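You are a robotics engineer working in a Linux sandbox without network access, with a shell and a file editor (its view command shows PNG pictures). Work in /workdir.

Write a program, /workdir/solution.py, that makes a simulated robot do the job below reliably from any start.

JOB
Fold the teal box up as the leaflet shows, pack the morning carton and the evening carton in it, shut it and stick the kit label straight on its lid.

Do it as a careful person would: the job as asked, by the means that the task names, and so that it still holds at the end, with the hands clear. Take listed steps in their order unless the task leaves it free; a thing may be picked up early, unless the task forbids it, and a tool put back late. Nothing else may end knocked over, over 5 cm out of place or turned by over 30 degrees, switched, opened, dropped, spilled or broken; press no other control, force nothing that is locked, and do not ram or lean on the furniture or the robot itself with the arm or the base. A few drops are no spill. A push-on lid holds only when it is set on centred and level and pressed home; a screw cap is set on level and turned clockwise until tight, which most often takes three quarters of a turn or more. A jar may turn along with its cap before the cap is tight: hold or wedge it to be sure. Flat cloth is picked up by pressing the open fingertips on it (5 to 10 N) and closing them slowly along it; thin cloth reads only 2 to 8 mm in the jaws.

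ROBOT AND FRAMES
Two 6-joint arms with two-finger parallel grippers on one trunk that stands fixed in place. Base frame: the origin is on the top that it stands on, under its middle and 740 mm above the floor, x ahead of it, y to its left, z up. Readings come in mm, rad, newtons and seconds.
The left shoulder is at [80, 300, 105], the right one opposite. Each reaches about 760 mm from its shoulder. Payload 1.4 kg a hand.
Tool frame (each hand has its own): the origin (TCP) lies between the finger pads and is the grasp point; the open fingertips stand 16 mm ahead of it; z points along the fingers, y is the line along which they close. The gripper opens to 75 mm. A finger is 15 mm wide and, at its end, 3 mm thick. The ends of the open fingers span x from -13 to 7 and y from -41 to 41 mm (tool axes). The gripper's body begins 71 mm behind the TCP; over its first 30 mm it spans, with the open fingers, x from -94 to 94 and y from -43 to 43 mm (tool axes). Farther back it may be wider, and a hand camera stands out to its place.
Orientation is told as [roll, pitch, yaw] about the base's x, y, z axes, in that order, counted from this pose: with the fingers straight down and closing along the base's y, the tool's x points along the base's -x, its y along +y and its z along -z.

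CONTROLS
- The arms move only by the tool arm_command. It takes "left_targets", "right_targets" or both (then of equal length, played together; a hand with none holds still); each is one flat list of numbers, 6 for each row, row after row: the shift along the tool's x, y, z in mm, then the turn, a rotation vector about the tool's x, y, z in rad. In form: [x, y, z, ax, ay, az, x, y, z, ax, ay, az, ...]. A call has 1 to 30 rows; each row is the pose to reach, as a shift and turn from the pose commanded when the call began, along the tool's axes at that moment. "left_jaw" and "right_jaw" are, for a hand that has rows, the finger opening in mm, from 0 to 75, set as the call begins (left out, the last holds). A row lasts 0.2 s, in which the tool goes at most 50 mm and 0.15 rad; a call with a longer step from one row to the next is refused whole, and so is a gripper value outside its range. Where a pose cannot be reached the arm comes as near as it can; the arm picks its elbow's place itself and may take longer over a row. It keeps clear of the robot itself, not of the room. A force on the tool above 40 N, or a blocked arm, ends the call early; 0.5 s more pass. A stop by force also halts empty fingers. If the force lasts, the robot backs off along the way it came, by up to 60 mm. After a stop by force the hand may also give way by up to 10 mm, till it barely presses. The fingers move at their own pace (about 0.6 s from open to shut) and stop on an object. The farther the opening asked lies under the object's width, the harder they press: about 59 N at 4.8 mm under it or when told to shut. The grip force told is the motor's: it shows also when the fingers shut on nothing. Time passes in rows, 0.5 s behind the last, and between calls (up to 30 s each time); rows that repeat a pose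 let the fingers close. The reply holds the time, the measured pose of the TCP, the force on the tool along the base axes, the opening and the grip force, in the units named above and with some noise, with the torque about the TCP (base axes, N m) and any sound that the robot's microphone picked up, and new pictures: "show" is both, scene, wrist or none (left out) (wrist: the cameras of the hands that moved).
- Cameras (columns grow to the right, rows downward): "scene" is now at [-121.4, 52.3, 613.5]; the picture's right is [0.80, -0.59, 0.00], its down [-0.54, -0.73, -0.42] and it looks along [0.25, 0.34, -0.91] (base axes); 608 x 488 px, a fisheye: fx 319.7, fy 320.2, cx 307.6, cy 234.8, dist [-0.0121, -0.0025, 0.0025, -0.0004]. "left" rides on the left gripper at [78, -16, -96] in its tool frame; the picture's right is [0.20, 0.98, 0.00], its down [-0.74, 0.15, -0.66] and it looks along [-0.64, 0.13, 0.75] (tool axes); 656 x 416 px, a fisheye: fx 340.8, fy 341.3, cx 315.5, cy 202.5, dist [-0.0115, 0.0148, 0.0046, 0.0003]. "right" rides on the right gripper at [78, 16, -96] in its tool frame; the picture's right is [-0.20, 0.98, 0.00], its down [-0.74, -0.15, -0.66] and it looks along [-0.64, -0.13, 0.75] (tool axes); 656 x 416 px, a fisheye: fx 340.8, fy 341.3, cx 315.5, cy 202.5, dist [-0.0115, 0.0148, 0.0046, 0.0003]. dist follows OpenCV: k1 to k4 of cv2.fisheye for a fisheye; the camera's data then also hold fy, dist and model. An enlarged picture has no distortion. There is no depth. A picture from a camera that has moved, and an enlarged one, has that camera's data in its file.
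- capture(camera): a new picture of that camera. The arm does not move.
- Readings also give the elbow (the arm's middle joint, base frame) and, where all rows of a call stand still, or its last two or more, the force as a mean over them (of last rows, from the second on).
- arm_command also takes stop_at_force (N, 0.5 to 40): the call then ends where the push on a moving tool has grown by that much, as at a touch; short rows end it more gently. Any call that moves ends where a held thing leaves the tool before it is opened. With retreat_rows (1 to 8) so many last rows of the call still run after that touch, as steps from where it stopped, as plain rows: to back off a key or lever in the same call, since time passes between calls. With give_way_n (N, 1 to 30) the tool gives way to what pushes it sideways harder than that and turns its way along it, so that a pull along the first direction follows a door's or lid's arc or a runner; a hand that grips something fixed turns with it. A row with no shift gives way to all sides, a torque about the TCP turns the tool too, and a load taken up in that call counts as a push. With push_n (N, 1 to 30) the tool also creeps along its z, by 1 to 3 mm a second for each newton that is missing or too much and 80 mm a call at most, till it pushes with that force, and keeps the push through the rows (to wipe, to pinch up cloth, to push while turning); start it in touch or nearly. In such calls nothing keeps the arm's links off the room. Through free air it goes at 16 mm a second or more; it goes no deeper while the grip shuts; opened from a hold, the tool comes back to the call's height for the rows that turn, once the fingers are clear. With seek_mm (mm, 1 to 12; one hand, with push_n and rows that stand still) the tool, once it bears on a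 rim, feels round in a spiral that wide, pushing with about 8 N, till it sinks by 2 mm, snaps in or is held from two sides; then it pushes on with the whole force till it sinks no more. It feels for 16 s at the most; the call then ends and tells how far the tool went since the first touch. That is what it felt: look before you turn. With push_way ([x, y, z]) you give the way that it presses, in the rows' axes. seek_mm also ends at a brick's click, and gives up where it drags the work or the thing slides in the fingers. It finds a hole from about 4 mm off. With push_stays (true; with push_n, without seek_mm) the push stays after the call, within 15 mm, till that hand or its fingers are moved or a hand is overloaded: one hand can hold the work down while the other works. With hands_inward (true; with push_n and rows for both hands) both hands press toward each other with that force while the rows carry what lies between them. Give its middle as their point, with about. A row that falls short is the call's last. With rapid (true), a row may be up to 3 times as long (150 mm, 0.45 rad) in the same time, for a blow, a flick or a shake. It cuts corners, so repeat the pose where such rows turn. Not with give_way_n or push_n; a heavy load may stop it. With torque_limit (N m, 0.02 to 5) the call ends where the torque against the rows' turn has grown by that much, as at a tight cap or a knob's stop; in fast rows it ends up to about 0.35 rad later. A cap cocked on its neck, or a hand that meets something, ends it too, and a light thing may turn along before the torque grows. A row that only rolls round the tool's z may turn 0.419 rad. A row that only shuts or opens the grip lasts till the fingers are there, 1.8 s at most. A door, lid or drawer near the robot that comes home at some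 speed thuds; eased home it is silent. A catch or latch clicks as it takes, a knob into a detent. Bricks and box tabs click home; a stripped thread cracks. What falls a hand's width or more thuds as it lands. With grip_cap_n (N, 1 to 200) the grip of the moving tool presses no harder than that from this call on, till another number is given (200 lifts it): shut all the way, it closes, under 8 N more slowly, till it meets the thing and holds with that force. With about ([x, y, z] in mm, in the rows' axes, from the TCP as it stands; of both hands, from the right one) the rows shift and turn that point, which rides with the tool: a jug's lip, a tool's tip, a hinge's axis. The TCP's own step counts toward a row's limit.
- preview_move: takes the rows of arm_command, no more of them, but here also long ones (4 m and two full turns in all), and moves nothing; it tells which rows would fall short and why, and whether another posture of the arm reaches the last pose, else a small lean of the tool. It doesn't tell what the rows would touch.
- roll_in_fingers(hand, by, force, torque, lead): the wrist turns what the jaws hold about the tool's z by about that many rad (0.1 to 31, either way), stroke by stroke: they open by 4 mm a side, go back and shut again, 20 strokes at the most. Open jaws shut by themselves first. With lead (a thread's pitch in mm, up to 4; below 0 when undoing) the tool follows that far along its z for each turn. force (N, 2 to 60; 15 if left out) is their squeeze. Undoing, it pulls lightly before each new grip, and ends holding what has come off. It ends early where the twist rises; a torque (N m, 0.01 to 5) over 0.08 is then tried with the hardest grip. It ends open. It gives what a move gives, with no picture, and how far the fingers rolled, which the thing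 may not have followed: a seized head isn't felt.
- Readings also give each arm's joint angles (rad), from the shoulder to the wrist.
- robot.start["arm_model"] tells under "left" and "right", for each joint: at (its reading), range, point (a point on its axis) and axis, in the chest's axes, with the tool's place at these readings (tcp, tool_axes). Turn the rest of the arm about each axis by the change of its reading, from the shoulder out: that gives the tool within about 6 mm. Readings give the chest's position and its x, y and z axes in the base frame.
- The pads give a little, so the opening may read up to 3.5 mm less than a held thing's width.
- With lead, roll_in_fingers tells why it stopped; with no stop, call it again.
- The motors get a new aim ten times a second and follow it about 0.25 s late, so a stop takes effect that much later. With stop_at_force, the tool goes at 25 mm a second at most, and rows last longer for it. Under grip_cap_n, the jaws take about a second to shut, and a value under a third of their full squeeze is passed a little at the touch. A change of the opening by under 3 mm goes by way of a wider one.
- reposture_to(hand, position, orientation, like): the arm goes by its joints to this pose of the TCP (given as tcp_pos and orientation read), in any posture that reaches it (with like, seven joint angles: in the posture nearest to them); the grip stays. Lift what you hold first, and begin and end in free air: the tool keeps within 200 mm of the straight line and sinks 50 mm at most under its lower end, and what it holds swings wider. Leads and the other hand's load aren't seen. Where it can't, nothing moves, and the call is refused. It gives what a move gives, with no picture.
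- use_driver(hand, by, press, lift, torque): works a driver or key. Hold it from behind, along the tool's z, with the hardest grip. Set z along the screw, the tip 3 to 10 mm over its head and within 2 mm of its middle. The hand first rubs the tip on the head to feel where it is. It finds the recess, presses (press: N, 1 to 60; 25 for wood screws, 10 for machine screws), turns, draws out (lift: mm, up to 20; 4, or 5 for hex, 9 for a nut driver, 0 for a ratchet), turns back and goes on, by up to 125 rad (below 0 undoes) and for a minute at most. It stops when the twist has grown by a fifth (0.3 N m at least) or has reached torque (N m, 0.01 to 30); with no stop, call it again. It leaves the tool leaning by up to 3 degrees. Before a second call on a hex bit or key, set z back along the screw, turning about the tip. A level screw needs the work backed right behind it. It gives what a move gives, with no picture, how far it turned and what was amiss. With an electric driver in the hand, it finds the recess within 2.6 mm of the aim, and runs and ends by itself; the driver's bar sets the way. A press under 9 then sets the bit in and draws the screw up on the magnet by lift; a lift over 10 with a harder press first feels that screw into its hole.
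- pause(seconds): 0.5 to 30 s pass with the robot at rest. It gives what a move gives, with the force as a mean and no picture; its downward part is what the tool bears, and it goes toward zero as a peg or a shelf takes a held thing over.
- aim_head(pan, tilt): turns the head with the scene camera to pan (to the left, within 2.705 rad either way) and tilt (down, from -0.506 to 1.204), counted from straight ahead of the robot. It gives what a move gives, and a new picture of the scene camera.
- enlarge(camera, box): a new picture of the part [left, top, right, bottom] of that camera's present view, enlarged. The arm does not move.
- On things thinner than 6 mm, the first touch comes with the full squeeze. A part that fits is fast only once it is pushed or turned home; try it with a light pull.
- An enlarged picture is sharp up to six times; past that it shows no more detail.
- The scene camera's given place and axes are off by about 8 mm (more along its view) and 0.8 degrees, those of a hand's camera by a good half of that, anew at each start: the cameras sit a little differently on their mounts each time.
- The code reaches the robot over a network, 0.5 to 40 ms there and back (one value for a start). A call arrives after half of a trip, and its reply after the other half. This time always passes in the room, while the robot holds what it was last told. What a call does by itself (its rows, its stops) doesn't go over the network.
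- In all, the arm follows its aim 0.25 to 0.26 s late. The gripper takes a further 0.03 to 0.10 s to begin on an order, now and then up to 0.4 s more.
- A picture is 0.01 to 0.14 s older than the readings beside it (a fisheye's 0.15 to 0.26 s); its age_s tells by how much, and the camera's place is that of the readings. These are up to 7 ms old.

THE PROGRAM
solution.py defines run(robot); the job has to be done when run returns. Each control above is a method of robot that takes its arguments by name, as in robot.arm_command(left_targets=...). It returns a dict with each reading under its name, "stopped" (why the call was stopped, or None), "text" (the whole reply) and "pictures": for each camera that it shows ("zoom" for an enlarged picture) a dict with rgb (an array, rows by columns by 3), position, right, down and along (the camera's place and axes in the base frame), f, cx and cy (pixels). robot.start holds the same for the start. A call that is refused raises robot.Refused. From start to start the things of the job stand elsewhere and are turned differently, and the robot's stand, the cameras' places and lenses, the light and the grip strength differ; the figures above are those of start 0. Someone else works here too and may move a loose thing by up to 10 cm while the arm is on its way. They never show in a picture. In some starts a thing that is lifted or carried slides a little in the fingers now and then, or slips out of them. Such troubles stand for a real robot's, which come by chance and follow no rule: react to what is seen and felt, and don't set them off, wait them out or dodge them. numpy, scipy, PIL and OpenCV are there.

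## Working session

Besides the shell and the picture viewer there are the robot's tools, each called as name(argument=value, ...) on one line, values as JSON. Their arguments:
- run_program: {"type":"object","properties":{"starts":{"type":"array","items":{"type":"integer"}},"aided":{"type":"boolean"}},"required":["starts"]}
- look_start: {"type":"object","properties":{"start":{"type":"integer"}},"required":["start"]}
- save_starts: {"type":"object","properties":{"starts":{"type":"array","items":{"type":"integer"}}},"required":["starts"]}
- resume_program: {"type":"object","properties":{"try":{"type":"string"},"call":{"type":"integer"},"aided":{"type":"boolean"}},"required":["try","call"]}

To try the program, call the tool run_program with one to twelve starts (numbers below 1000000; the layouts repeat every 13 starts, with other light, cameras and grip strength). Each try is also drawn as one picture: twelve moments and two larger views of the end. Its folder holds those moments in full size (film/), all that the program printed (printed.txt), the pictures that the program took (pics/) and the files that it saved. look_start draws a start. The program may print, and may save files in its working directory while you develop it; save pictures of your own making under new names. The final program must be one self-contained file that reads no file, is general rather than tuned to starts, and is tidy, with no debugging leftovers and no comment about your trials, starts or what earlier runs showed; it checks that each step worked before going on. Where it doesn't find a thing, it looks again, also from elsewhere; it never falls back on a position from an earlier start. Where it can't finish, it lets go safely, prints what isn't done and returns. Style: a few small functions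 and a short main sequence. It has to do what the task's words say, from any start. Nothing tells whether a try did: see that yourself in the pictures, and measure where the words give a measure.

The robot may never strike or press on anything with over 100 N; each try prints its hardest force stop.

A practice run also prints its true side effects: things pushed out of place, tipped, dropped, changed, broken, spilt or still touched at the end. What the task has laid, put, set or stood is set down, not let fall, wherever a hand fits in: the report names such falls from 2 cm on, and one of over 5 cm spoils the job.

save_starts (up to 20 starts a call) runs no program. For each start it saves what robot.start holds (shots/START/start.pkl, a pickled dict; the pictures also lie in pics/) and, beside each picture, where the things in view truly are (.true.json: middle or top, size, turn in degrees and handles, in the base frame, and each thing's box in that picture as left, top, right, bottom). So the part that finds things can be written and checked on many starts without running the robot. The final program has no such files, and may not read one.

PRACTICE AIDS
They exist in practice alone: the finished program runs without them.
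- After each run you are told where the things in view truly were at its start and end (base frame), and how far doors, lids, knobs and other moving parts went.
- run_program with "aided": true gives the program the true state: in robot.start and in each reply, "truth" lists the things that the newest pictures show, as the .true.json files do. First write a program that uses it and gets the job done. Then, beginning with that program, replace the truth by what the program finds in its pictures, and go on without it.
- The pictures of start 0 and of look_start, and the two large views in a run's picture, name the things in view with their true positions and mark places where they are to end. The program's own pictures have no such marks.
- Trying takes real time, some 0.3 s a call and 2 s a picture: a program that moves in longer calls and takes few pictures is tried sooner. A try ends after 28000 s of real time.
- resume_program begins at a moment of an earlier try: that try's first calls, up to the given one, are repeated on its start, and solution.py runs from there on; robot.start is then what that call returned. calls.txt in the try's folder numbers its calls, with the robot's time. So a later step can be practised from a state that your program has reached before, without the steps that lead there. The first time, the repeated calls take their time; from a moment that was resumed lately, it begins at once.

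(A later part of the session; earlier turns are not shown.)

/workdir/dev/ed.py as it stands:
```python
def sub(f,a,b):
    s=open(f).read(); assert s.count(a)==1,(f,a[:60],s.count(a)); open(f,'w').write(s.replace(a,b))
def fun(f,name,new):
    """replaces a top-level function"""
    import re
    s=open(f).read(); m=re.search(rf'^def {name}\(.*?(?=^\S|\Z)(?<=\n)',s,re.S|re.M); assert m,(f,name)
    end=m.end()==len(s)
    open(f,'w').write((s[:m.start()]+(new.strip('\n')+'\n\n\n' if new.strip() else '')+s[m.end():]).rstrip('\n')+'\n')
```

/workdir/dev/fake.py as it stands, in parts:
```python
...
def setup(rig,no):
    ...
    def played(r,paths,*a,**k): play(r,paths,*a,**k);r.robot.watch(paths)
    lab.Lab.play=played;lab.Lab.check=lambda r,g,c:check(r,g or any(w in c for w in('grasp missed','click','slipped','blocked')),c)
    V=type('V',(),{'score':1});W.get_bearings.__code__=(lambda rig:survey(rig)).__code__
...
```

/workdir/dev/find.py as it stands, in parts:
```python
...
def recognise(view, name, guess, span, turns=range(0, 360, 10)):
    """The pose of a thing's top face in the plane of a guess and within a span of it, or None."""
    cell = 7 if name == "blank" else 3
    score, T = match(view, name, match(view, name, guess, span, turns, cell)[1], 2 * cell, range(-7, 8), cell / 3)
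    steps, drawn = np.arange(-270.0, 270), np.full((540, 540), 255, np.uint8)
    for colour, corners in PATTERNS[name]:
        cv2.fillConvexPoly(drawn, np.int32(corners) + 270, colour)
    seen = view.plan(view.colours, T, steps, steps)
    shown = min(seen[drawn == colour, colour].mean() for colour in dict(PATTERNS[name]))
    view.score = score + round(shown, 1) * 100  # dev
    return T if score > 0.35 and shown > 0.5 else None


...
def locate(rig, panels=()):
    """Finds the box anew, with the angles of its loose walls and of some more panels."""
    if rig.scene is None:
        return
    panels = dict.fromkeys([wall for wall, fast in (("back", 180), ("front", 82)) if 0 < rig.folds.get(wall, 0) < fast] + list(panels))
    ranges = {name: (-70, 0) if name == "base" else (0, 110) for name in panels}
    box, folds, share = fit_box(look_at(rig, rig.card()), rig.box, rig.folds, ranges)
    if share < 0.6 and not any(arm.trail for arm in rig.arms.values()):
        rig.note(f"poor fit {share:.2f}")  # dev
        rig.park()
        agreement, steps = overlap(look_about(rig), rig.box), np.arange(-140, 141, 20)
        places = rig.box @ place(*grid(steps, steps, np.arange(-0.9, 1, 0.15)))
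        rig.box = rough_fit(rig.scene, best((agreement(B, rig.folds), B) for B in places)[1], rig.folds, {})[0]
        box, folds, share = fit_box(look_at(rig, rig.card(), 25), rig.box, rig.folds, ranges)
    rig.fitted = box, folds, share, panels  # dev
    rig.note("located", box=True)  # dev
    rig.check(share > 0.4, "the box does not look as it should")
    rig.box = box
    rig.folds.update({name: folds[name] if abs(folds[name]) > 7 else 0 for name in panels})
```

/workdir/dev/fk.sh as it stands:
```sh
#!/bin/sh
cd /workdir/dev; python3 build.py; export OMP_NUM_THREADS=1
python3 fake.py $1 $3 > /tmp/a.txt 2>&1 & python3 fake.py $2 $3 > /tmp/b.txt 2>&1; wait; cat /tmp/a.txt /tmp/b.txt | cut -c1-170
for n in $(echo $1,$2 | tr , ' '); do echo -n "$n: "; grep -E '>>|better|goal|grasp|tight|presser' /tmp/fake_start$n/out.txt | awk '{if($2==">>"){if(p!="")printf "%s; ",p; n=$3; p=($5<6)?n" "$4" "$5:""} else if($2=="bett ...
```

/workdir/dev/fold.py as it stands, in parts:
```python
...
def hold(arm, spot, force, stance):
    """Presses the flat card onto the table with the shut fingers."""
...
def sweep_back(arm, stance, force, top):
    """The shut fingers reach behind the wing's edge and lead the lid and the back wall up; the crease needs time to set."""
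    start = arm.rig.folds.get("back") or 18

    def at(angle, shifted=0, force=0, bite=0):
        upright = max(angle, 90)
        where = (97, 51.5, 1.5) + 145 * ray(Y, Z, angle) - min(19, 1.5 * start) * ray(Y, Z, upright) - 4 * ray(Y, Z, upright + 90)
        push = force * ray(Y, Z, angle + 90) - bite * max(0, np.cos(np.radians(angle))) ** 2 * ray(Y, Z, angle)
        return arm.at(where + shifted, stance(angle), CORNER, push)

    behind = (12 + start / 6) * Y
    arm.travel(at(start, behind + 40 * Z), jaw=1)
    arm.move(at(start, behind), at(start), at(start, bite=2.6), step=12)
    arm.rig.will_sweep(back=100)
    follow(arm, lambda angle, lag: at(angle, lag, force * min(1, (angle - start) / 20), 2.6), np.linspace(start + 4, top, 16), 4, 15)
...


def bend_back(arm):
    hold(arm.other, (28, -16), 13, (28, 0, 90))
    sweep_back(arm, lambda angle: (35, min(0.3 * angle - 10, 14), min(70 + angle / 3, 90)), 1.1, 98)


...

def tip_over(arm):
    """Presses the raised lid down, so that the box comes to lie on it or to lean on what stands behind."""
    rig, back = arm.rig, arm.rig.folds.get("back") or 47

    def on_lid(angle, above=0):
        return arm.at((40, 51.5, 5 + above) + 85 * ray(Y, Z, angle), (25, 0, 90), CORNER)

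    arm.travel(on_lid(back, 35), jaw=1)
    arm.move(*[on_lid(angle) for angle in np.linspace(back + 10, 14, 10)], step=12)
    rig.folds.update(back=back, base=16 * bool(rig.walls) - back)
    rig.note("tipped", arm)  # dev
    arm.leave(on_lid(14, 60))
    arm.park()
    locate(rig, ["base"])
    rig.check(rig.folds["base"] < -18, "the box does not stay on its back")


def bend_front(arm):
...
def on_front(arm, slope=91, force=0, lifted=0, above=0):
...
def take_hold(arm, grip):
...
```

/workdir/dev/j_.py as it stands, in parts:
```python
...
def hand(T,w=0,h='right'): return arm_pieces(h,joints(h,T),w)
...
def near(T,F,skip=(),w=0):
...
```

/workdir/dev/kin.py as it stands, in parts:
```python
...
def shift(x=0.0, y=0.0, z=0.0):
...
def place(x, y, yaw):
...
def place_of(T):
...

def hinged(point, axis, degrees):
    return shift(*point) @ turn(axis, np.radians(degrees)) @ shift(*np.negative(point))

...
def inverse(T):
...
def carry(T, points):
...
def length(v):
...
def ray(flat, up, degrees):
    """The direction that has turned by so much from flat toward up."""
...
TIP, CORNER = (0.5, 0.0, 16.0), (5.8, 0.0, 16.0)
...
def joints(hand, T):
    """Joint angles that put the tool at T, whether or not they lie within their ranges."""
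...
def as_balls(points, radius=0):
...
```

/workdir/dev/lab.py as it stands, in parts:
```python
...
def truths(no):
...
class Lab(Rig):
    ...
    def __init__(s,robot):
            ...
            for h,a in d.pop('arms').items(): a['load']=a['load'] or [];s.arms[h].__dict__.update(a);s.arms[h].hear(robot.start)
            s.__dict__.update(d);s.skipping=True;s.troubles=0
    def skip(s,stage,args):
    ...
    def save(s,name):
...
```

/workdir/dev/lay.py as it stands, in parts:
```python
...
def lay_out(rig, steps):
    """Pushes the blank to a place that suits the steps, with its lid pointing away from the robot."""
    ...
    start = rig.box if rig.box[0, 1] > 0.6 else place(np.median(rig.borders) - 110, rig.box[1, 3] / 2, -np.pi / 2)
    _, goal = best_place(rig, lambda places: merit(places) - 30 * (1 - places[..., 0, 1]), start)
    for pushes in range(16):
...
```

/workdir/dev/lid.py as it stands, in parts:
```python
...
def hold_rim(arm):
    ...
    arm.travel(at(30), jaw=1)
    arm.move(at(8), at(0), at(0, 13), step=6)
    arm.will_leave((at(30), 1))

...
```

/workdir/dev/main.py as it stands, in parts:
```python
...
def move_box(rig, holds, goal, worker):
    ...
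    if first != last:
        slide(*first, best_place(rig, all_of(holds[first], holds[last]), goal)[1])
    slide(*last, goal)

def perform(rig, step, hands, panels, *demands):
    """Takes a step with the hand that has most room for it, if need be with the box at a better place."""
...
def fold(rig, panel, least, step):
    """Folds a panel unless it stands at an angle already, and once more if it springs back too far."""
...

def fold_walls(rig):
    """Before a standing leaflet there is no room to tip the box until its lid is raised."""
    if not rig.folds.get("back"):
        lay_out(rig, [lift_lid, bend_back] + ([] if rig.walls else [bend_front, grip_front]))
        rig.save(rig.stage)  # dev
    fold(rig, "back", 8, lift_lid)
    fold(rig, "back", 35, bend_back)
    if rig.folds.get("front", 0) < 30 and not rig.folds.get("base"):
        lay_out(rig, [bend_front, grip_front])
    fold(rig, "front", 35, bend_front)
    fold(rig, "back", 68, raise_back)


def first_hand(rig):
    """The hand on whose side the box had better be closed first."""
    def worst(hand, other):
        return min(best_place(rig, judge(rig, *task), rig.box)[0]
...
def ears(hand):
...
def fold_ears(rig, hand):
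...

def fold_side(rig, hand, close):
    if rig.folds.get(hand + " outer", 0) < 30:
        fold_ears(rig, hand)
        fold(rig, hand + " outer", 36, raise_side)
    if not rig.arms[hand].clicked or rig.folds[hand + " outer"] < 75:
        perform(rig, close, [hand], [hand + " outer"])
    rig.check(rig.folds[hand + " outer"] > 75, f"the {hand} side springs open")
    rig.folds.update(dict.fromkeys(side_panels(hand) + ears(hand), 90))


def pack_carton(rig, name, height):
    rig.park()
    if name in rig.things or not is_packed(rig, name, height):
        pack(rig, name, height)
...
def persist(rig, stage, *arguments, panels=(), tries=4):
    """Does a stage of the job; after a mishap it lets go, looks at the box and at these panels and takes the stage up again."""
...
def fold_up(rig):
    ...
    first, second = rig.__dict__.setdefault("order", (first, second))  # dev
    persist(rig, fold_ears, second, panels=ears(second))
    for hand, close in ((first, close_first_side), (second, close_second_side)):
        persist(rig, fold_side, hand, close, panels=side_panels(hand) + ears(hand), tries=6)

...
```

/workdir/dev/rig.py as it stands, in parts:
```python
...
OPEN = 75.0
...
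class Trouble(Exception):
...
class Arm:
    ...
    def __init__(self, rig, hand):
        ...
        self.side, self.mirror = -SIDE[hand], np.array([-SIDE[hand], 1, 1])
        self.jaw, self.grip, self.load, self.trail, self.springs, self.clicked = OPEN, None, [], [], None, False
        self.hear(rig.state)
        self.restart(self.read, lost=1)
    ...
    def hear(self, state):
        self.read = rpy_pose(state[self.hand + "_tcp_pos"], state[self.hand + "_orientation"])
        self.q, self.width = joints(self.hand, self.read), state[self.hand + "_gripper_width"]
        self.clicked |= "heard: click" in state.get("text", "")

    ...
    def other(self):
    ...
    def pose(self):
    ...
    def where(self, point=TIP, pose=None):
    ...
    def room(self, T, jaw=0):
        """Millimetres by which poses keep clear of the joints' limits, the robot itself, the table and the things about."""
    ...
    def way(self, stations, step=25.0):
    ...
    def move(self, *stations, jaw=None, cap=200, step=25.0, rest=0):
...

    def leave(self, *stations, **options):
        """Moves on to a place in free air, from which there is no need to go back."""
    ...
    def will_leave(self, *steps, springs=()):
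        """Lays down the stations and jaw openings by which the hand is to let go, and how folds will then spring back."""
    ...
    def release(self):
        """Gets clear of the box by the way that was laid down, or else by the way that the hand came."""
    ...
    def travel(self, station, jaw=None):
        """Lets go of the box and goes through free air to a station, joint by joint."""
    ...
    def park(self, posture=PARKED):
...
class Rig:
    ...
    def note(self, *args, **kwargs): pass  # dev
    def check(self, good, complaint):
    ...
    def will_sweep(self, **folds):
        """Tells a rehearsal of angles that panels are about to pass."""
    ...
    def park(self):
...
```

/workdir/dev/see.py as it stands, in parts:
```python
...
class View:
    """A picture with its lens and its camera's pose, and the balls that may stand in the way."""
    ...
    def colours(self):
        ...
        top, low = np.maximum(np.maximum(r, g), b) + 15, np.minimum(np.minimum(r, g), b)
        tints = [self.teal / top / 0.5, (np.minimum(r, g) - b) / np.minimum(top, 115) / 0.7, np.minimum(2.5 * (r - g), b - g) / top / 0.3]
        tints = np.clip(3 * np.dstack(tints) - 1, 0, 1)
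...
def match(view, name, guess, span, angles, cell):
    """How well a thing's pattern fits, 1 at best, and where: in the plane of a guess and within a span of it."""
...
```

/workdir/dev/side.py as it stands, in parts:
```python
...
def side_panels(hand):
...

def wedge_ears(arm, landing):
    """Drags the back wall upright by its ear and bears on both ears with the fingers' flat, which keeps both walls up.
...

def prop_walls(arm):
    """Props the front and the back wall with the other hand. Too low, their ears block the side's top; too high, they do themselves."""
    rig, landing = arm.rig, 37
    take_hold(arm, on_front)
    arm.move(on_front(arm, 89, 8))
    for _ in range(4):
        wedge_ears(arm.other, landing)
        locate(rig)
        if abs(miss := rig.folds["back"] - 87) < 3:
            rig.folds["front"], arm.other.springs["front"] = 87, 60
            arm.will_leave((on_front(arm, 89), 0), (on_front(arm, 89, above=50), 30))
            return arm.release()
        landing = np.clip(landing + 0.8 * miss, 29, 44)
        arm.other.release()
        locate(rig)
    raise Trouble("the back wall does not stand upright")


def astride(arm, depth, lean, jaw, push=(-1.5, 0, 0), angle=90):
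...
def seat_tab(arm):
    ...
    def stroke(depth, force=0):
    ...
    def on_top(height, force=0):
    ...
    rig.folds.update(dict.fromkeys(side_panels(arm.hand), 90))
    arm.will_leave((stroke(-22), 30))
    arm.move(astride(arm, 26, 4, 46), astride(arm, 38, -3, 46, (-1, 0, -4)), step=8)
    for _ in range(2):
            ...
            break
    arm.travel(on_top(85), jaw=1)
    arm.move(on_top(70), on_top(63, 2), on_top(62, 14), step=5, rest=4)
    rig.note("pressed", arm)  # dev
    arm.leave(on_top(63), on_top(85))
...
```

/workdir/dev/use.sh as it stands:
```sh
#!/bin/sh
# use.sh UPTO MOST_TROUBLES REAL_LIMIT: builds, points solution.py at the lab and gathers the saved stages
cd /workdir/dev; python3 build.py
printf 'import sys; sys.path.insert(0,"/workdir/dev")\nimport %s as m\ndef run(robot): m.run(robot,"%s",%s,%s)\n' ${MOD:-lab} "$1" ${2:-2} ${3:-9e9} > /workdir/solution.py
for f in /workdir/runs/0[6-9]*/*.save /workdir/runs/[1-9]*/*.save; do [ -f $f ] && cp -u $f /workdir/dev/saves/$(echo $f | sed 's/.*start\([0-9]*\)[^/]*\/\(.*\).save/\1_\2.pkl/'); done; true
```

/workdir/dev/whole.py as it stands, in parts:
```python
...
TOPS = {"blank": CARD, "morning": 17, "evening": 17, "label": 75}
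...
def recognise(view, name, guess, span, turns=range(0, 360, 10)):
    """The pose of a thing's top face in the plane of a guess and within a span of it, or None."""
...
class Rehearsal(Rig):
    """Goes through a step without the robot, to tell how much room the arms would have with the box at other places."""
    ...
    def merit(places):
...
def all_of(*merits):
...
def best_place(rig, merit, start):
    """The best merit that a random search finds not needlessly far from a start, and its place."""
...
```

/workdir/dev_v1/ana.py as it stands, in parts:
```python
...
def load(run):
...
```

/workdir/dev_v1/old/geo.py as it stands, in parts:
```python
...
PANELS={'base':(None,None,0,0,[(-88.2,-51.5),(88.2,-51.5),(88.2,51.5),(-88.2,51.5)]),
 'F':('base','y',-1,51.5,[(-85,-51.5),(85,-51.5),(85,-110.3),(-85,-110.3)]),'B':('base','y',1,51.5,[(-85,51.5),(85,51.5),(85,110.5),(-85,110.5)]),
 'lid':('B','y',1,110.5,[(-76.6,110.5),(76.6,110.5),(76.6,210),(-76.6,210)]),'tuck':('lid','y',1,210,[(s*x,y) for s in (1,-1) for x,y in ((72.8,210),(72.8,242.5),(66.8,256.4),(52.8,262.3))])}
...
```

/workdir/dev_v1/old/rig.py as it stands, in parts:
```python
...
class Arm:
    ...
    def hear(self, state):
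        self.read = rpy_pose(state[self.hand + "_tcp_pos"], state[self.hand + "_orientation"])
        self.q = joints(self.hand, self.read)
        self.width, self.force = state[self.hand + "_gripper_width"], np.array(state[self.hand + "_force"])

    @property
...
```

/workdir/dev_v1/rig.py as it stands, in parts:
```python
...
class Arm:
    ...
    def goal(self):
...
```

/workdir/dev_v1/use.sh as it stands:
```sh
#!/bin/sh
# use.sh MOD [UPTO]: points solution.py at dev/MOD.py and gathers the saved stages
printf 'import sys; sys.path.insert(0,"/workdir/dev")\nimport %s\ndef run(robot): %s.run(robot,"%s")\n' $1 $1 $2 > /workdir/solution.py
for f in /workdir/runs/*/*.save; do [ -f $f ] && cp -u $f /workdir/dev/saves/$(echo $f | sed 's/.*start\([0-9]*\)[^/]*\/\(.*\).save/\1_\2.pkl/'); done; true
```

```bash
cd /workdir/dev; cat > e_.py <<'E'
from ed import *
fun('fold.py','tip_over','''
def tip_over(arm):
    """Presses the raised lid down, so that the box comes to lie on it or to lean on what stands behind."""
    def on_lid(angle, above=0):
        return arm.at((40, 51.5, 5 + above) + 95 * ray(Y, Z, angle), (25, max(0, angle - 50), 90), CORNER)

    rig = arm.rig
    back, lowest = rig.folds.get("back") or 47, 23 if rig.walls else 3
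    arm.travel(on_lid(back + 12, 25), jaw=1)
    arm.move(*[on_lid(angle) for angle in np.linspace(back + 10, lowest, 12)], step=12)
    rig.folds.update(back=back, base=lowest - back)
    rig.note("tipped", arm)  # dev
    arm.leave(on_lid(lowest, 60))
    arm.park()
    locate(rig, ["base"])
    rig.check(rig.folds["base"] < -18, "the box does not stay on its back")
''')
sub('rig.py','''        self.q, self.width = joints(self.hand, self.read), state[self.hand + "_gripper_width"]
''','''        self.q = joints(self.hand, self.read)
        self.width, self.squeeze = state[self.hand + "_gripper_width"], state[self.hand + "_gripper_force"]
''')
sub('rig.py','''    def leave(self''','''    def land(self, *stations):
        """Comes down on something with a light push, and makes sure that it is there."""
        self.move(*stations, step=5, rest=1)
        self.rig.check(self.pose[2, 3] > self.goal[2, 3] - 7, f"the {self.hand} hand finds nothing to bear on")

    def leave(self''')
fun('side.py','wedge_ears','''
def wedge_ears(arm):
    """Drags the back wall upright by its ear and bears on both ears with the fingers' flat, which keeps both walls up.

    The nearer to the wall the fingers land on the ear, the more they raise it.
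    """
    def at(angle, push=(0, 0, 0), shifted=0):
        return arm.at((86, 38.5, 1.5) + 58 * ray(Y, Z, angle) + shifted, (65, 30, 0), (-5, -5.3, -2), push)

    start, lead = np.clip(arm.rig.folds["back"], 66, 82) + 36 - arm.bias, 2 * Y
    arm.travel(at(start, shifted=30 * Z), jaw=1)
    for most in (1.8, 3, 99):
        arm.land(at(start, shifted=lead + 8 * Z), at(start, shifted=lead), at(start, -3.5 * Z, lead))
        arm.rig.note(f"landed {lead[1]:.1f}", arm)  # dev
        if abs(short := arm.where(pose=at(start)[0])[1] - arm.where()[1]) < most:
            break
        arm.move(at(start, shifted=lead + 8 * Z))
        lead = lead + 0.8 * short * Y
    arm.move(*[at(angle, (0, 0.02 * (100 - angle), -5)) for angle in np.linspace(start, 131, 8)], at(131, -13 * Z), rest=1)
    arm.rig.note("wedged", arm)  # dev
    arm.will_leave((at(131, shifted=10 * Z), 1), (at(131, shifted=(45, -15, 28)), 1), springs={"back": 75})
    arm.rig.folds["back"] = 87
''')
fun('side.py','prop_walls','''
def prop_walls(arm):
    """Props the front and the back wall with the other hand. Too low, their ears block the side's top; too high, they do themselves."""
    rig, prop = arm.rig, arm.other
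    take_hold(arm, on_front)
    arm.move(on_front(arm, 89, 8))
    for _ in range(2):
        prop.release()
        locate(rig)
        wedge_ears(prop)
        locate(rig)
        if abs(short := 87 - rig.folds["back"]) < 3.3:
            rig.folds["front"], prop.springs["front"] = 87, 60
            arm.will_leave((on_front(arm, 89, above=50), 30))
            return arm.release()
        prop.bias = np.clip(prop.bias + 0.6 * short, -5, 5)
    raise Trouble("the back wall does not stand upright")
''')
sub('rig.py','''        self.jaw, self.grip, self.load, self.trail, self.springs, self.clicked = OPEN, None, [], [], None, False
''','''        self.jaw, self.grip, self.load, self.trail, self.springs, self.clicked, self.bias = OPEN, None, [], [], None, False, 0
''')
sub('side.py','''    arm.will_leave((stroke(-22), 30))
''','''    arm.will_leave((stroke(-22), 46))
''')
sub('side.py','''    arm.travel(on_top(85), jaw=1)
    arm.move(on_top(70), on_top(63, 2), on_top(62, 14), step=5, rest=4)
''','''    rig.check(arm.clicked or arm.squeeze > 1.5, f"the {arm.hand} side's walls are not between the fingers")
    arm.will_leave((stroke(-22), 30))
    arm.travel(on_top(85), jaw=1)
    arm.land(on_top(70), on_top(62, 3))
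    arm.move(on_top(62, 14), rest=4)
''')
sub('lid.py','''    arm.move(at(8), at(0), at(0, 13), step=6)
''','''    arm.land(at(8), at(0), at(0, 3))
    arm.move(at(0, 13))
    arm.rig.note("rim held", arm)  # dev
''')
fun('main.py','slide','''
def slide(arm, grip, merit, goal):
    """Takes hold of the box and slides it to a goal, by way of a place that leaves the arm room."""
    def worst(places):
        return np.min([merit(blend(end, places, share)) for end in (start, goal) for share in (0.35, 0.7)] + [merit(places)], 0)

    take_hold(arm, grip)
    start, held = arm.rig.box, inverse(arm.rig.box) @ arm.goal
    if worst(halfway := blend(start, goal, 0.5)) < 6:
        halfway = best_place(arm.rig, worst, halfway)[1]
    try:
        arm.move(*shift(z=2) @ [start, halfway, goal] @ held, (goal @ held, -8 * Z), step=12)
    finally:
        arm.rig.box = place(*place_of(arm.goal @ inverse(held)))
    arm.rig.note(f"slid {place_of(goal) * [1, 1, 57.3]}", arm)  # dev
    locate(arm.rig)
''')
sub('main.py','''        slide(*first, best_place(rig, all_of(holds[first], holds[last]), goal)[1])
    slide(*last, goal)''','''        slide(*first, holds[first], best_place(rig, all_of(holds[first], holds[last]), goal)[1])
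    slide(*last, holds[last], goal)''')
sub('kin.py','def hinged(','''def blend(A, B, share):
    return A @ place(*(share * place_of(inverse(A) @ B)).T)


def hinged(''')
fun('main.py','fold_walls','''
def fold_walls(rig):
    """Before a standing leaflet there is no room to tip the box until its lid is raised all the way."""
    if not rig.folds.get("back"):
        lay_out(rig, [lift_lid, bend_back] + ([] if rig.walls else [bend_front, grip_front]))
        rig.save(rig.stage)  # dev
    fold(rig, "back", 8, lift_lid)
    fold(rig, "back", 35, bend_back)
    if rig.folds.get("front", 0) < 30 and not rig.folds.get("base"):
        if rig.walls and rig.folds["back"] < 60:
            lay_out(rig, [raise_back])
            fold(rig, "back", 60, raise_back)
        lay_out(rig, [bend_front, grip_front])
    fold(rig, "front", 35, bend_front)
    fold(rig, "back", 68, raise_back)
''')
fun('main.py','fold_side','''
def fold_side(rig, hand, close):
    """The far ears serve to prop the walls, so they are folded first, and anew if they have been splayed."""
    for side in (rig.arms[hand].other.hand, hand):
        if rig.folds.get(side + " outer", 0) < 30:
            fold_ears(rig, side)
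    if rig.folds.get(hand + " outer", 0) < 30:
        fold(rig, hand + " outer", 36, raise_side)
    if not rig.arms[hand].clicked or rig.folds[hand + " outer"] < 75:
        perform(rig, close, [hand], [hand + " outer"])
    rig.check(rig.folds[hand + " outer"] > 75, f"the {hand} side springs open")
    rig.folds.update(dict.fromkeys(side_panels(hand) + ears(hand), 90))
''')
sub('main.py','''    persist(rig, fold_ears, second, panels=ears(second))
''','')
sub('main.py','panels=side_panels(hand) + ears(hand), tries=6','panels=side_panels(hand) + ears(hand) + ears(second), tries=8')
sub('find.py','(-70, 0)','(-80, 0)')
sub('lab.py',"s.__dict__.update(d);s.skipping","s.__dict__.update(d);s.mover=None;s.skipping")
E
python3 e_.py; sh fk.sh 0,4,7 10,11,5
```

```text
TROUBLE the right side's walls are not between the fingers
0 calls 143 time 395 box [255.8 136.6  -1.9]
TROUBLE the left side's walls are not between the fingers
4 calls 137 time 385 box [283.3 -62.4  -1.5]
TROUBLE the right side's walls are not between the fingers
7 calls 144 time 399 box [220.2  64.   -1.9]
TROUBLE the left side's walls are not between the fingers
10 calls 136 time 373 box [293.4  18.4  -1.6]
TROUBLE the right arm finds no free way
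11 calls 28 time 80 box [ 76.1 -70.1  -2.1]
TROUBLE the right side's walls are not between the fingers
5 calls 143 time 396 box [237.4  63.7  -1.8]
0: goal 5 [; 
4: 
7: goal 5 [; close_first_side right 1
10: goal 0 [; bend_back right 4; 
11: goal 6 [; tight26@[28]; 
5: goal 6 [; 
```

```bash
cd /workdir/dev; sed -i "s/'slipped','blocked'/'slipped','blocked','between the'/" fake.py; cat why.py; grep -E "goal|>>" /tmp/fake_start11/out.txt /tmp/fake_start4/out.txt /tmp/fake_start10/out.txt | cut -c1-150 | head -40; grep -h -o "<[0-9]*:the [a-z ]* leant[^>]*>" /workdir/runs/074_*/out.txt | head -20; grep -h -B4 ">> bend_back" /workdir/runs/074_*/out.txt | grep -E "located|>>" | cut -c1-80
```

```text
"""why.py LAYOUT steps [x,y,yaw ...]: what limits the steps at these places, or at their best places"""
import sys,inspect
from lab import *
import fake
class R: start=pickle.load(open('/workdir/shots/10/start.pkl','rb'))
EARS={f'{s} {w} ear':88 for s in SIDE for w in ('front','back')}
def sh(h): return {f'{h} {p}':90 for p in ('outer','top','inner')}
def STEPS(h):
    o='left' if h=='right' else 'right';T={'front':85,'back':85,**EARS,**sh(h),**sh(o)};W={**T,'left wing':88,'right wing':88};E={'back':67,'front':64,**EARS};S={'back':85,'front':85,**EARS,**sh(o)}
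    return {'lift':(lift_lid,{}),'back':(bend_back,{}),'front':(bend_front,{'back':47}),'grip':(grip_front,{'back':42,'front':50}),'back2':(raise_back,{'back':42,'front':54}),
    'fear':(fold_front_ear,{'back':75,'front':64}),'bear':(fold_back_ear,{'back':70,'front':64}),'raise':(raise_side,E),'side1':(close_first_side,{**E,h+' outer':48}),
    'raise2':(raise_side,S),'side2':(close_second_side,{**S,h+' outer':48}),'wing':(fold_wing,T),'tuck':(fold_tuck,W),'shut':(shut_lid,{**W,'tuck':57})}
_play=Rehearsal.play
def play(self,paths,jaw=None,cap=200):
    n=len(self.moments);_play(self,paths,jaw,cap)
    fr=[f for f in inspect.stack(0) if f.function not in ('play','move','travel','leave','rise','release','park','pinch','follow')][0]
    src=open(fr.filename).read().split('\n');d=max(i for i in range(fr.lineno) if src[i].startswith('def '))
    self.__dict__.setdefault('tags',[]).extend([f'{fr.function}+{fr.lineno-d-1}']*(len(self.moments)-n))
Rehearsal.play=play
def why(rig,r,B,k=3):
    bad={}
    for m,tag in zip(r.moments,r.tags):
        bs=[]
        for h,(T,push,jaw) in m.items():
            q=joints(h,B@T);qq=rig.arms[h].joints(B@T);led=qq+give(h,qq,B[:3,:3]@push);j=np.minimum(qq-LOW,HIGH-qq).argmin();b=balls(h,q)
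            tips=np.vstack([b[:10],as_balls(carry(B@T,[(0,s*jaw/2,16) for s in (1,-1)]))]);O=rig.obstacles();g=[post_gap(tips,o[None]) for o in O]
            for key,v in [(f'J{j+1}{"-+"[int(qq[j]>(LOW+HIGH)[j]/2)]}',leeway(qq)),('led',leeway(led)+12),('pole' if gap(b[:10],BODY[4:])==body_gap(b) else 'body',min(body_gap(balls(h,qq)),body_gap(balls(h,led)))),('table',(b[1:10,2]-b[1:10,3]).min()+8),(f'thing{O[np.argmin(g),3]:.0f}',min(g)),('parked',gap(b[:10],balls(rig.arms[h].other.hand,PARKED)[14:]))]:
                if v<bad.get(h[0]+key,(999,))[0]: bad[h[0]+key]=v,tag
            bs.append(balls(h,np.stack([q,led]))[:,:13])
        if len(bs)==2 and (v:=gap(*bs).min())<bad.get('arms',(999,))[0]: bad['arms']=v,tag
    rims=np.array([folded(dict(f))[::5] for f in r.shapes]);c=crowding(B,np.vstack(rims),rig.obstacles())+1000*round(float(crowding(B,np.vstack(rims[:,rims[...,2].max(0)>15]),FEET)))
    return (f'c{c:.0f} ' if c else '')+'; '.join(f'{n} {v:.0f} {t}' for n,(v,t) in sorted(bad.items(),key=lambda x:x[1])[:k] if v<10)
if __name__=='__main__':
  for no in map(int,sys.argv[1].split(',')):
    rig=Rig(R);fake.setup(rig,no)
    for n in STEPS('left') if sys.argv[2]=='all' else sys.argv[2].split(','):
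        for h in SIDE:
            f,rig.folds=STEPS(h)[n];r=Rehearsal(rig,h,f)
            for p in sys.argv[3:]:
                x,y,a=eval(p);print(no,n,h[0],p,why(rig,r,place(x,y,np.radians(a))))
            if not sys.argv[3:]:
                s,B=best_place(rig,judge(rig,h,f),place(220,rig.box[1,3]/2,-1.57))
                if s<7: print(no,n,h[0],f'{s:.0f}',np.round(place_of(B)*[1,1,57.3]).astype(int),why(rig,r,B),flush=True)
/tmp/fake_start11/out.txt:[4] goal 6 [  76.1  -70.1 -122.8]  
/tmp/fake_start11/out.txt:[4] >> lift_lid left 13  
/tmp/fake_start11/out.txt:[15] >> bend_back left 13  
/tmp/fake_start4/out.txt:[4] goal 8 [ 118.4 -136.6  -78.9]  
/tmp/fake_start4/out.txt:[4] >> lift_lid right 11  
/tmp/fake_start4/out.txt:[15] >> bend_back right 9  
/tmp/fake_start4/out.txt:[29] goal 13 [ 214.6 -102.3  -85.1]  
/tmp/fake_start4/out.txt:[29] >> raise_back right 15  
/tmp/fake_start4/out.txt:[43] goal 14 [ 173.7 -107.8  -88.8]  
/tmp/fake_start4/out.txt:[43] >> bend_front left 15  
/tmp/fake_start4/out.txt:[54] >> fold_front_ear right -35  
/tmp/fake_start4/out.txt:[68] >> fold_back_ear right 4  
/tmp/fake_start4/out.txt:[77] >> fold_front_ear left 15  
/tmp/fake_start4/out.txt:[92] >> fold_back_ear left 13  
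/tmp/fake_start4/out.txt:[100] >> raise_side left -6  
/tmp/fake_start4/out.txt:[109] >> close_first_side left -3  
/tmp/fake_start10/out.txt:[4] goal 0 [ 258.1   74.6 -109.5]  
/tmp/fake_start10/out.txt:[4] >> lift_lid left 15  
/tmp/fake_start10/out.txt:[15] >> bend_back right 4  
/tmp/fake_start10/out.txt:[29] goal 14 [246.2  34.6 -92.9]  
/tmp/fake_start10/out.txt:[29] >> bend_front left 15  
/tmp/fake_start10/out.txt:[40] >> raise_back left 15  
/tmp/fake_start10/out.txt:[54] >> fold_front_ear right 15  
/tmp/fake_start10/out.txt:[67] >> fold_back_ear right 15  
/tmp/fake_start10/out.txt:[75] >> fold_front_ear left 15  
/tmp/fake_start10/out.txt:[90] >> fold_back_ear left -8  
/tmp/fake_start10/out.txt:[99] >> raise_side left -27  
/tmp/fake_start10/out.txt:[108] >> close_first_side left -17  
<150:the left forearm leant on something, up to 5 N>
<130:the left forearm leant on something, up to 5 N>
<131:the left forearm leant on something, up to 4 N>
<117:the right forearm leant on something, up to 5 N>
<118:the right forearm leant on something, up to 4 N>
<119:the right forearm leant on something, up to 4 N>
<151:the left forearm leant on something, up to 4 N>
<166:the left forearm leant on something, up to 5 N>
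<167:the left forearm leant on something, up to 4 N>
<177:the right forearm leant on something, up to 10 N>
<178:the right forearm leant on something, up to 9 N>
<211:the right forearm leant on something, up to 5 N>
[141] located q0.99 B(244.5 146.5 -93.2) err(0.6 -0.0 -0.0) B11/11 
[142] >> bend_back right 15  
[121] located q0.99 B(249.8 25.4 -113.8) err(0.2 0.9 -0.3) B12/11 
[122] >> bend_back right 15  
[128] located q1.00 B(111.7 -43.7 -92.9) err(0.3 0.7 -0.6) B12/12 
[129] >> bend_back right 10  
[148] located q0.99 B(176.6 87.1 -83.2) err(-0.2 -0.7 -0.1) B12/12 
[149] >> bend_back left 15  
[170] located q0.99 B(176.7 87.4 -83.0) err(-0.4 -0.6 0.1) B35/37 B-0 
[171] located q0.99 B(176.7 87.5 -83.0) err(-0.5 -0.5 0.1) B35/37 B0 F1/0 
[171] >> bend_back left 15  
[135] located q0.98 B(183.0 126.5 -91.3) err(0.4 0.2 0.5) B13/13 
[136] >> bend_back left 15  
[108] located q0.98 B(123.8 -96.5 -69.0) err(0.3 0.3 0.4) B9/10 
[109] >> bend_back left 12  
[150] located q0.92 B(169.2 -107.4 -85.6) err(0.1 -0.0 -0.2) B33/34 B0 
[151] located q0.92 B(169.2 -107.4 -85.6) err(0.1 -0.0 -0.2) B33/34 B0 F-0/-0 
[151] >> bend_back right 15  
[142] located q0.98 B(212.3 122.4 -103.2) err(-0.5 0.2 -0.5) B11/12 
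[143] >> bend_back right 15  
[158] located q0.85 B(194.1 132.2 -112.8) err(0.3 -6.3 -0.1) B29/30 B-30 F0/0 
[158] >> bend_back right 13  
[197] located q0.99 B(198.9 127.6 -93.7) err(-0.5 -0.2 0.0) B29/29 B-0 
[198] located q0.98 B(198.9 127.6 -93.7) err(-0.5 -0.2 0.0) B28/29 B0 F0/-0 
[198] >> bend_back left 15  
[202] located q0.99 B(200.0 89.2 -91.6) err(-0.1 -0.9 -0.1) B12/12 
[203] >> bend_back left 15  
```

```bash
cd /workdir/dev; python3 - <<'E'
from ed import *
sub('why.py','for m,tag in zip(r.moments,r.tags):','for (m,tall),tag in zip(r.moments,r.tags):')
sub('why.py',"('parked',gap","('card',gap(b[FOREARM_BALLS],as_balls(carry(B,tall)))+5 if len(tall) else 99),('parked',gap")
E
cat > l_.py <<'E'
from why import *
rig=Rig(R);fake.setup(rig,10);rig.things={};rig.folds={'back':12}
P=np.array([place(x,y,np.radians(a)) for x,y,a in ((244,146,-93),(250,25,-114),(112,-44,-93),(177,87,-83),(183,126,-91),(124,-96,-69),(212,122,-103),(200,89,-92),(250,30,-90),(230,100,-95),(130,-80,-90))])
for spot,st in [((28,-16),(28,0,90)),((28,-16),(40,0,90)),((28,-16),(40,0,0)),((60,-16),(35,0,90)),((60,-16),(42,0,45)),((70,-10),(40,0,0)),((120,0),(40,0,0)),((120,0),(30,0,0)),((120,0),(30,0,45)),((110,0),(28,0,90)),((75,-16),(28,0,90))]:
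    def f(arm):
        hold(arm.other,spot,13,st);sweep_back(arm, lambda angle: (35, min(0.3 * angle - 10, 14), min(70 + angle / 3, 90)), 1.1, 98)
    print(spot,st,*['%3d/%3d'%tuple(v) for v in np.transpose([Rehearsal(rig,h,f).room(P) for h in SIDE]).clip(-99)])
E
python3 l_.py; python3 why.py 11 back2 169,-31,-68 170,-60,-80 190,-40,-75;  python3 why.py 11,6 back2
```

```text
(28, -16) (28, 0, 90) -15/  0 -76/  0 -18/ -8 -20/-20 -10/-10 -19/ -3   0/  0 -13/-12 -24/-15 -13/ -8 -33/ -6
(28, -16) (40, 0, 90) -15/  4 -76/  2 -49/ -5 -19/-44 -11/-20 -30/-19  -2/  6 -14/-14 -18/-20 -14/ -5 -55/ -3
(28, -16) (40, 0, 0)   3/ 21 -76/ 24 -20/ 11  26/  0  13/ -5  -5/-33   4/ 17  18/ -2  30/ 33  17/ 25 -13/  0
(60, -16) (35, 0, 90) -10/ 20 -76/ 17 -51/-15 -14/-38  -6/ -4 -20/-20   2/ 20  -9/  0 -14/ -5  -9/  8 -54/ -5
(60, -16) (42, 0, 45)   3/ 26 -76/ 41 -25/  3  26/-47  15/-39 -32/-10   4/ 26  19/-21  33/ 29  18/ 11 -44/ 12
(70, -10) (40, 0, 0)   3/ 19 -76/ 33 -34/ 11  31/ -2  33/-30 -28/-40   4/ 15  33/  3  33/ 33  22/ 22 -17/ 21
(120, 0) (40, 0, 0)   3/ 26 -76/ 33 -37/  0  31/-45  33/-35 -27/  5   4/ 33  33/-11  33/ 33  22/ 23 -54/ 21
(120, 0) (30, 0, 0)   3/ 26 -76/ 46 -26/  7  31/-22  46/-34 -28/-11   4/ 29  46/ -8  45/ 46  22/ 25 -28/ 21
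(120, 0) (30, 0, 45)   3/ 26 -76/ 56 -39/-11  28/-57  46/ -3   3/ 20   4/ 56  28/  0  45/ 38  22/ 42 -65/ 10
(110, 0) (28, 0, 90)   3/ 26 -76/ 42 -66/-18   9/-16   0/ -2   3/  0   0/ 43   2/ 26  18/ 28   2/ 41 -29/ -8
(75, -16) (28, 0, 90) -15/ 14 -76/ 11 -52/-12 -16/-36 -12/ -3 -17/-16  -2/ 15 -15/ -4 -16/-12 -15/  3 -53/ -5
11 back2 l 169,-31,-68 c0 
11 back2 l 170,-60,-80 rbody -6 __init__+53
11 back2 l 190,-40,-75 c0 
11 back2 r 169,-31,-68 c0 lbody -29 hold+7
11 back2 r 170,-60,-80 rbody -6 sweep_back+14; lbody 10 hold+7
11 back2 r 190,-40,-75 c0 lbody 3 hold+7
```

```bash
cd /workdir/dev; cat > l_.py <<'E'
import j_
from why import *
rig=Rig(R);fake.setup(rig,10);rig.things={};rig.folds={'back':12}
P=np.array([place(x,y,np.radians(a)) for x,y,a in ((244,146,-93),(250,25,-114),(112,-44,-93),(177,87,-83),(183,126,-91),(124,-96,-69),(212,122,-103),(200,89,-92),(250,30,-90),(230,100,-95),(130,-80,-90),(130,-20,-85))])
for spot,st in [((28,-16),(28,0,90))]+[((40,-22),s) for s in ((40,0,0),(30,15,0),(40,15,0),(35,0,30),(42,0,30),(35,10,30),(42,0,45),(35,10,45),(35,10,60),(35,15,90))]:
    def f(arm):
        hold(arm.other,spot,13,st);sweep_back(arm, lambda angle: (35, min(0.3 * angle - 10, 14), min(70 + angle / 3, 90)), 1.1, 98)
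    n=j_.near(j_.arm.at((*spot,3),st,CORNER)[0],{'back':96,'lid':6},[p for p in PANELS if p not in ('back','lid','tuck','right wing','right back ear')])
    print(spot,st,'%.0f %s'%n[:2],*['%3d/%3d'%tuple(v) for v in np.transpose([Rehearsal(rig,h,f).room(P) for h in SIDE]).clip(-99)])
E
python3 l_.py; tail -3 /tmp/fake_start11/out.txt | cut -c1-200
```

```text
(28, -16) (28, 0, 90) -32 Rm5 -15/  0 -76/  0 -18/ -8 -20/-20 -10/-10 -19/ -3   0/  0 -13/-12 -24/-15 -13/ -8 -33/ -6 -15/ -2
(40, -22) (40, 0, 0) -37 Rplate   3/ 13 -76/ 30 -31/ 11  23/ -3  17/-18 -18/-32   4/  9  20/ -2  27/ 33  19/ 22 -18/  2   5/ 13
(40, -22) (30, 15, 0) -22 Rplate  -9/ -4 -76/ 24 -26/ -9 -11/-19  -6/-14 -18/-15   2/ -8  -9/ -8  -8/ -1  -9/ -7 -45/-34 -11/ -3
(40, -22) (40, 15, 0) -20 Rplate   3/-12 -76/ 25 -34/  6  10/-29 -12/-20 -16/-25   1/-17   4/-19  23/ 22  19/-17 -49/-30 -13/ 12
(40, -22) (35, 0, 30) -40 Rplate   0/ 11 -76/ 26 -17/ -3   8/-12  -4/-42 -39/-33 -14/  7   0/-10  16/ 24   0/ 11 -12/ -6  -7/ -8
(40, -22) (42, 0, 30) -38 Rplate   3/  9 -76/ 36 -27/  3  16/-24   6/-49 -45/-29  -1/  5  10/-18  24/ 22   9/  7 -22/  0 -18/  0
(40, -22) (35, 10, 30) -33 Rplate -16/-18 -76/ 23 -24/-13 -16/-25 -14/-46 -50/-24  -6/-21 -16/-21 -11/ -1 -16/-10 -27/-11 -17/ -8
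(40, -22) (42, 0, 45) -37 Rplate  -1/ 15 -76/ 31 -23/ -4   5/-33  -5/-48 -40/-31 -11/ 14  -2/-21  14/ 21  -2/  4 -30/ -5 -35/ -6
(40, -22) (35, 10, 45) -29 Rplate  -9/-14 -76/  9 -18/ -5 -13/-31  -6/-65 -66/-25   1/-16  -8/-32 -16/-12  -8/-15 -23/ -3 -25/  0
(40, -22) (35, 10, 60) -18 Rplate  -2/ -7 -76/ -1 -10/  8  -6/-37   2/-66 -61/-31   4/ -9   0/-39 -10/-18   0/-15 -34/  2 -36/  8
(40, -22) (35, 15, 90) 19 Rm5   3/ -1 -76/  3 -34/-11  30/-53  24/-43 -49/-35   4/ -2  36/-37  30/ 18  22/-11 -56/-13 -43/ -5
[28] tight route 26 [13.9 16.9] r:(23.4 -16.0 37.5) e(0.0 0.0 -0.0) F(0.0 0.0 0.0) w1.0  
TROUBLE the right arm finds no free way ['park', 'travel', 'route', '<lambda>']
[28] then l:(519.6 -31.2 208.7) e(-0.1 -0.0 -0.0) F(0.0 0.0 -0.0) w1.0 r:(23.4 -16.0 37.5) e(0.0 0.0 -0.0) F(0.0 0.0 0.0) w1.0  
```

```bash
cd /workdir/dev; python3 - <<'E'
from ed import *
sub('fold.py','will_sweep(back=100)','will_sweep(back=min(top - 14, 100))')
E
python3 build.py; sed -i 's/^for spot,st in .*/for spot,st in [((28,-16),(28,0,90))]+[((38,-24),s) for s in ((28,0,90),(28,6,90),(32,6,90),(22,6,90),(28,-6,90),(28,6,110))]:/' l_.py; python3 l_.py; python3 why.py 11,4,6 lift,back; python3 why.py 11 lift,back 112,-44,-93 128,-60,-80
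```

```text
(28, -16) (28, 0, 90) -32 Rm5   3/  0 -76/  0 -18/ 11  31/-16  30/ -3 -19/ -3   4/  0  31/ 17  25/ 20  22/  6 -33/ 12 -15/ 14
(38, -24) (28, 0, 90) -27 Rm5   3/  6 -76/  6 -18/  9  31/-28  39/-10 -26/-13   4/  6  40/ 11  34/ 27  22/ 13 -45/  7 -18/  5
(38, -24) (28, 6, 90) -10 Rm5   3/ 26 -76/ 26 -20/  0  31/-38  40/-25 -32/-17   4/ 19  41/ -4  45/ 49  22/ 24 -52/ -2 -20/  6
(38, -24) (32, 6, 90) -9 Rm5   3/ 25 -76/ 25 -29/ -1  31/-45  37/-26 -35/-25   4/ 20  49/-11  45/ 42  22/ 17 -59/ -2 -30/ -3
(38, -24) (22, 6, 90) -12 Rm5   3/ 26 -76/ 28  -7/  0  22/-24  21/-21 -25/ -7   4/ 19  21/  5  24/ 28  21/ 30 -35/  0  -8/ 14
(38, -24) (28, -6, 90) -26 Rm5   3/ -9 -76/-10 -17/ 11  19/-14  30/ -2 -19/ -7   4/-11  26/  1  11/  4  22/ -4 -33/ 17  -7/  4
(38, -24) (28, 6, 110) 5 Rm5   3/ 17 -76/ 44 -18/-27  29/-18  32/-28 -38/-25   4/  7  45/-10  45/ 51  22/ 19 -35/ -5  -6/-10
11 lift l 0 [226  80 -88] c12 
11 lift r -1 [282 190 -99] c6 lthing17 10 hold+7
11 back l 4 [283 118 -72] c2 
11 lift l 112,-44,-93 c0 rbody -12 hold+7
11 lift l 128,-60,-80 c6 rbody -1 hold+7; lthing17 10 take_edge+11
11 lift r 112,-44,-93 c0 lpole 6 hold+7
11 lift r 128,-60,-80 c6 
11 back l 112,-44,-93 c0 rbody -18 hold+7
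11 back l 128,-60,-80 c6 rbody -5 hold+7
11 back r 112,-44,-93 c0 
11 back r 128,-60,-80 c6 rthing265 -3 sweep_back+12; lpole 5 hold+7
```

```bash
cd /workdir/dev; python3 - <<'E'
from ed import *
sub('fold.py','hold(arm.other, (28, -16), 13, (28, 0, 90))','hold(arm.other, (34, -22), 13, (25, 3, 90))')
sub('lay.py','merit(places) - 30 * (1 - places[..., 0, 1]), start)','merit(places) - 30 * (1 - places[..., 0, 1]) - (110 - places[..., 0, 3]).clip(0) / 4, start)')
E
time sh fk.sh 0,4,7,3,6,1 10,11,5,12,2,9
```

```text
0 calls 292 time 822 box [262.2 147.1  -1.6]
4 calls 290 time 792 box [ 315.1 -105.3   -1.3]
7 calls 316 time 857 box [228.3 -85.5  -1.7]
3 calls 292 time 802 box [238.2 101.   -1.2]
6 calls 296 time 804 box [ 311.2 -110.2   -1.5]
1 [109] slid [ 205.5  -50.3 -130.7]: Rcam/Rupper -10, Rcam/footR -4.4, Rsta/Rupper 0.8
1 [140] rolled: Lf+0/label 1.5
1 [149] pressed: Lpla/label -0.6
1 [154] clamped: Lpla/label -0.4
1 [156] >> raise_side right 4: Rcam/Rupper 0.4
1 calls 313 time 860 box [228.5 -90.8  -1.8]
10 calls 284 time 765 box [ 281.3 -122.    -1.8]
11 [191] put: Rcam/pole 0.7
11 [295] presser 14 (45, 12, 45): LIMIT right J6 -0.037
11 calls 302 time 824 box [295.5 -65.9  -1.4]
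5 [293] presser 18 (30, 12, 0): LIMIT left J1 -0.026
5 calls 300 time 816 box [222.7  89.1  -1.1]
12 [286] presser 18 (30, 12, 0): LIMIT left J6 -0.097
12 calls 293 time 807 box [251.   65.5  -1.4]
2 [117] gripped: Lf-0/label -12, Lf-1/label -10, Lf-2/label -1.7
2 calls 299 time 834 box [ 243.1 -120.7   -1.8]
9 [113] down: Lpla/label -22, Lf+4/label -19, Lf-3/label -18, Lf-4/label -18, Lf+3/label -17, Lf-2/label -5.7, LIMIT left J6 -0.024
9 [115] up: Lf+3/label -0.7, Lcam/pole -0.7, LIMIT left J6 0.0031, Lf+4/label 0.7, Lpla/label 2.7
9 [117] >> close_first_side left -34: Lcam/pole -0.7, LIMIT left J6 -0.011
9 calls 306 time 852 box [ 245.9 -122.5   -1.8]
0: 
4: grasp 4 right; 
7: close_first_side right 1; fold_tuck left 4; 
3: 
6: grasp -4 left; 
1: raise_side left 3; close_first_side left -8; close_second_side right 5; fold_tuck left 5; 
10: 
11: grasp 2 right; 
5: grasp -0 right; 
12: 
2: raise_side left 5; close_first_side left -0; fold_wing left 2; 
9: raise_side left -18; 
real	8m31.420s
user	15m49.806s
sys	0m11.519s
```

```bash
cd /workdir/dev; cat > l_.py <<'E'
from lab import *
from PIL import Image
for d in sorted(glob.glob('/workdir/runs/074_*')):
    no=int(d.split('start')[1]);fs=sorted(glob.glob(d+'/pics/*.png'));o=[]
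    T=truths(no)[1]
    def V(f):
        j=json.load(open(f[:-4]+'.json'));j['rgb']=np.array(Image.open(f).convert('RGB'));return View(j)
    v=V([f for f in fs if 'scene' in f][1])
    for n in ('morning','label'):
        s,P=match(v,n,shift(150,0,TOPS[n]),700,range(0,360,10),4);o.append(f'{n} {s:.2f} {length((P-T[n])[:2,3]):.0f}')
    z=[f for f in fs if 'zoom' in f]
    for n,f in (('morning',z[1]),('label',z[3])):
        v=V(f);P=recognise(v,n,T[n],45);o.append(f'{v.score:.2f}')
    print(no,*o,'| old',*re.findall(r'search (?:morning|label) (\S+)',open(d+'/out.txt').read())[:2])
E
python3 l_.py; sh use.sh "" 5 3000
```

```text
0 morning 0.73 10 label 0.43 194 70.77 0.09 | old 80.78 0.30
1 morning 0.63 11 label 0.70 12 80.58 90.77 | old 70.58 90.76
10 morning 0.81 29 label 0.78 8 80.77 90.87 | old 80.71 90.85
11 morning 0.76 3 label 0.66 19 70.86 70.66 | old 80.85 70.66
12 morning 0.70 4 label 0.43 162 70.71 0.14 | old 80.74 0.27
2 morning 0.68 9 label 0.90 11 0.00 90.92 | old 50.29 90.91
3 morning 0.72 13 label 0.44 118 70.75 0.28 | old 80.75 0.28
4 morning 0.80 17 label 0.86 28 70.85 90.86 | old 80.86 90.85
5 morning 0.79 11 label 0.39 649 70.79 0.00 | old 80.82 20.42
7 morning 0.68 21 label 0.69 21 60.64 90.65 | old 70.69 90.63
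```

```bash
cd /workdir/dev; sed -i 's/np.minimum(top, 115)/np.minimum(top, 140)/' see.py; sed -i 's/shown > 0.5 else/shown > 0.45 else/' find.py; sh use.sh "" 5 2700
```

```text
(no output)
```

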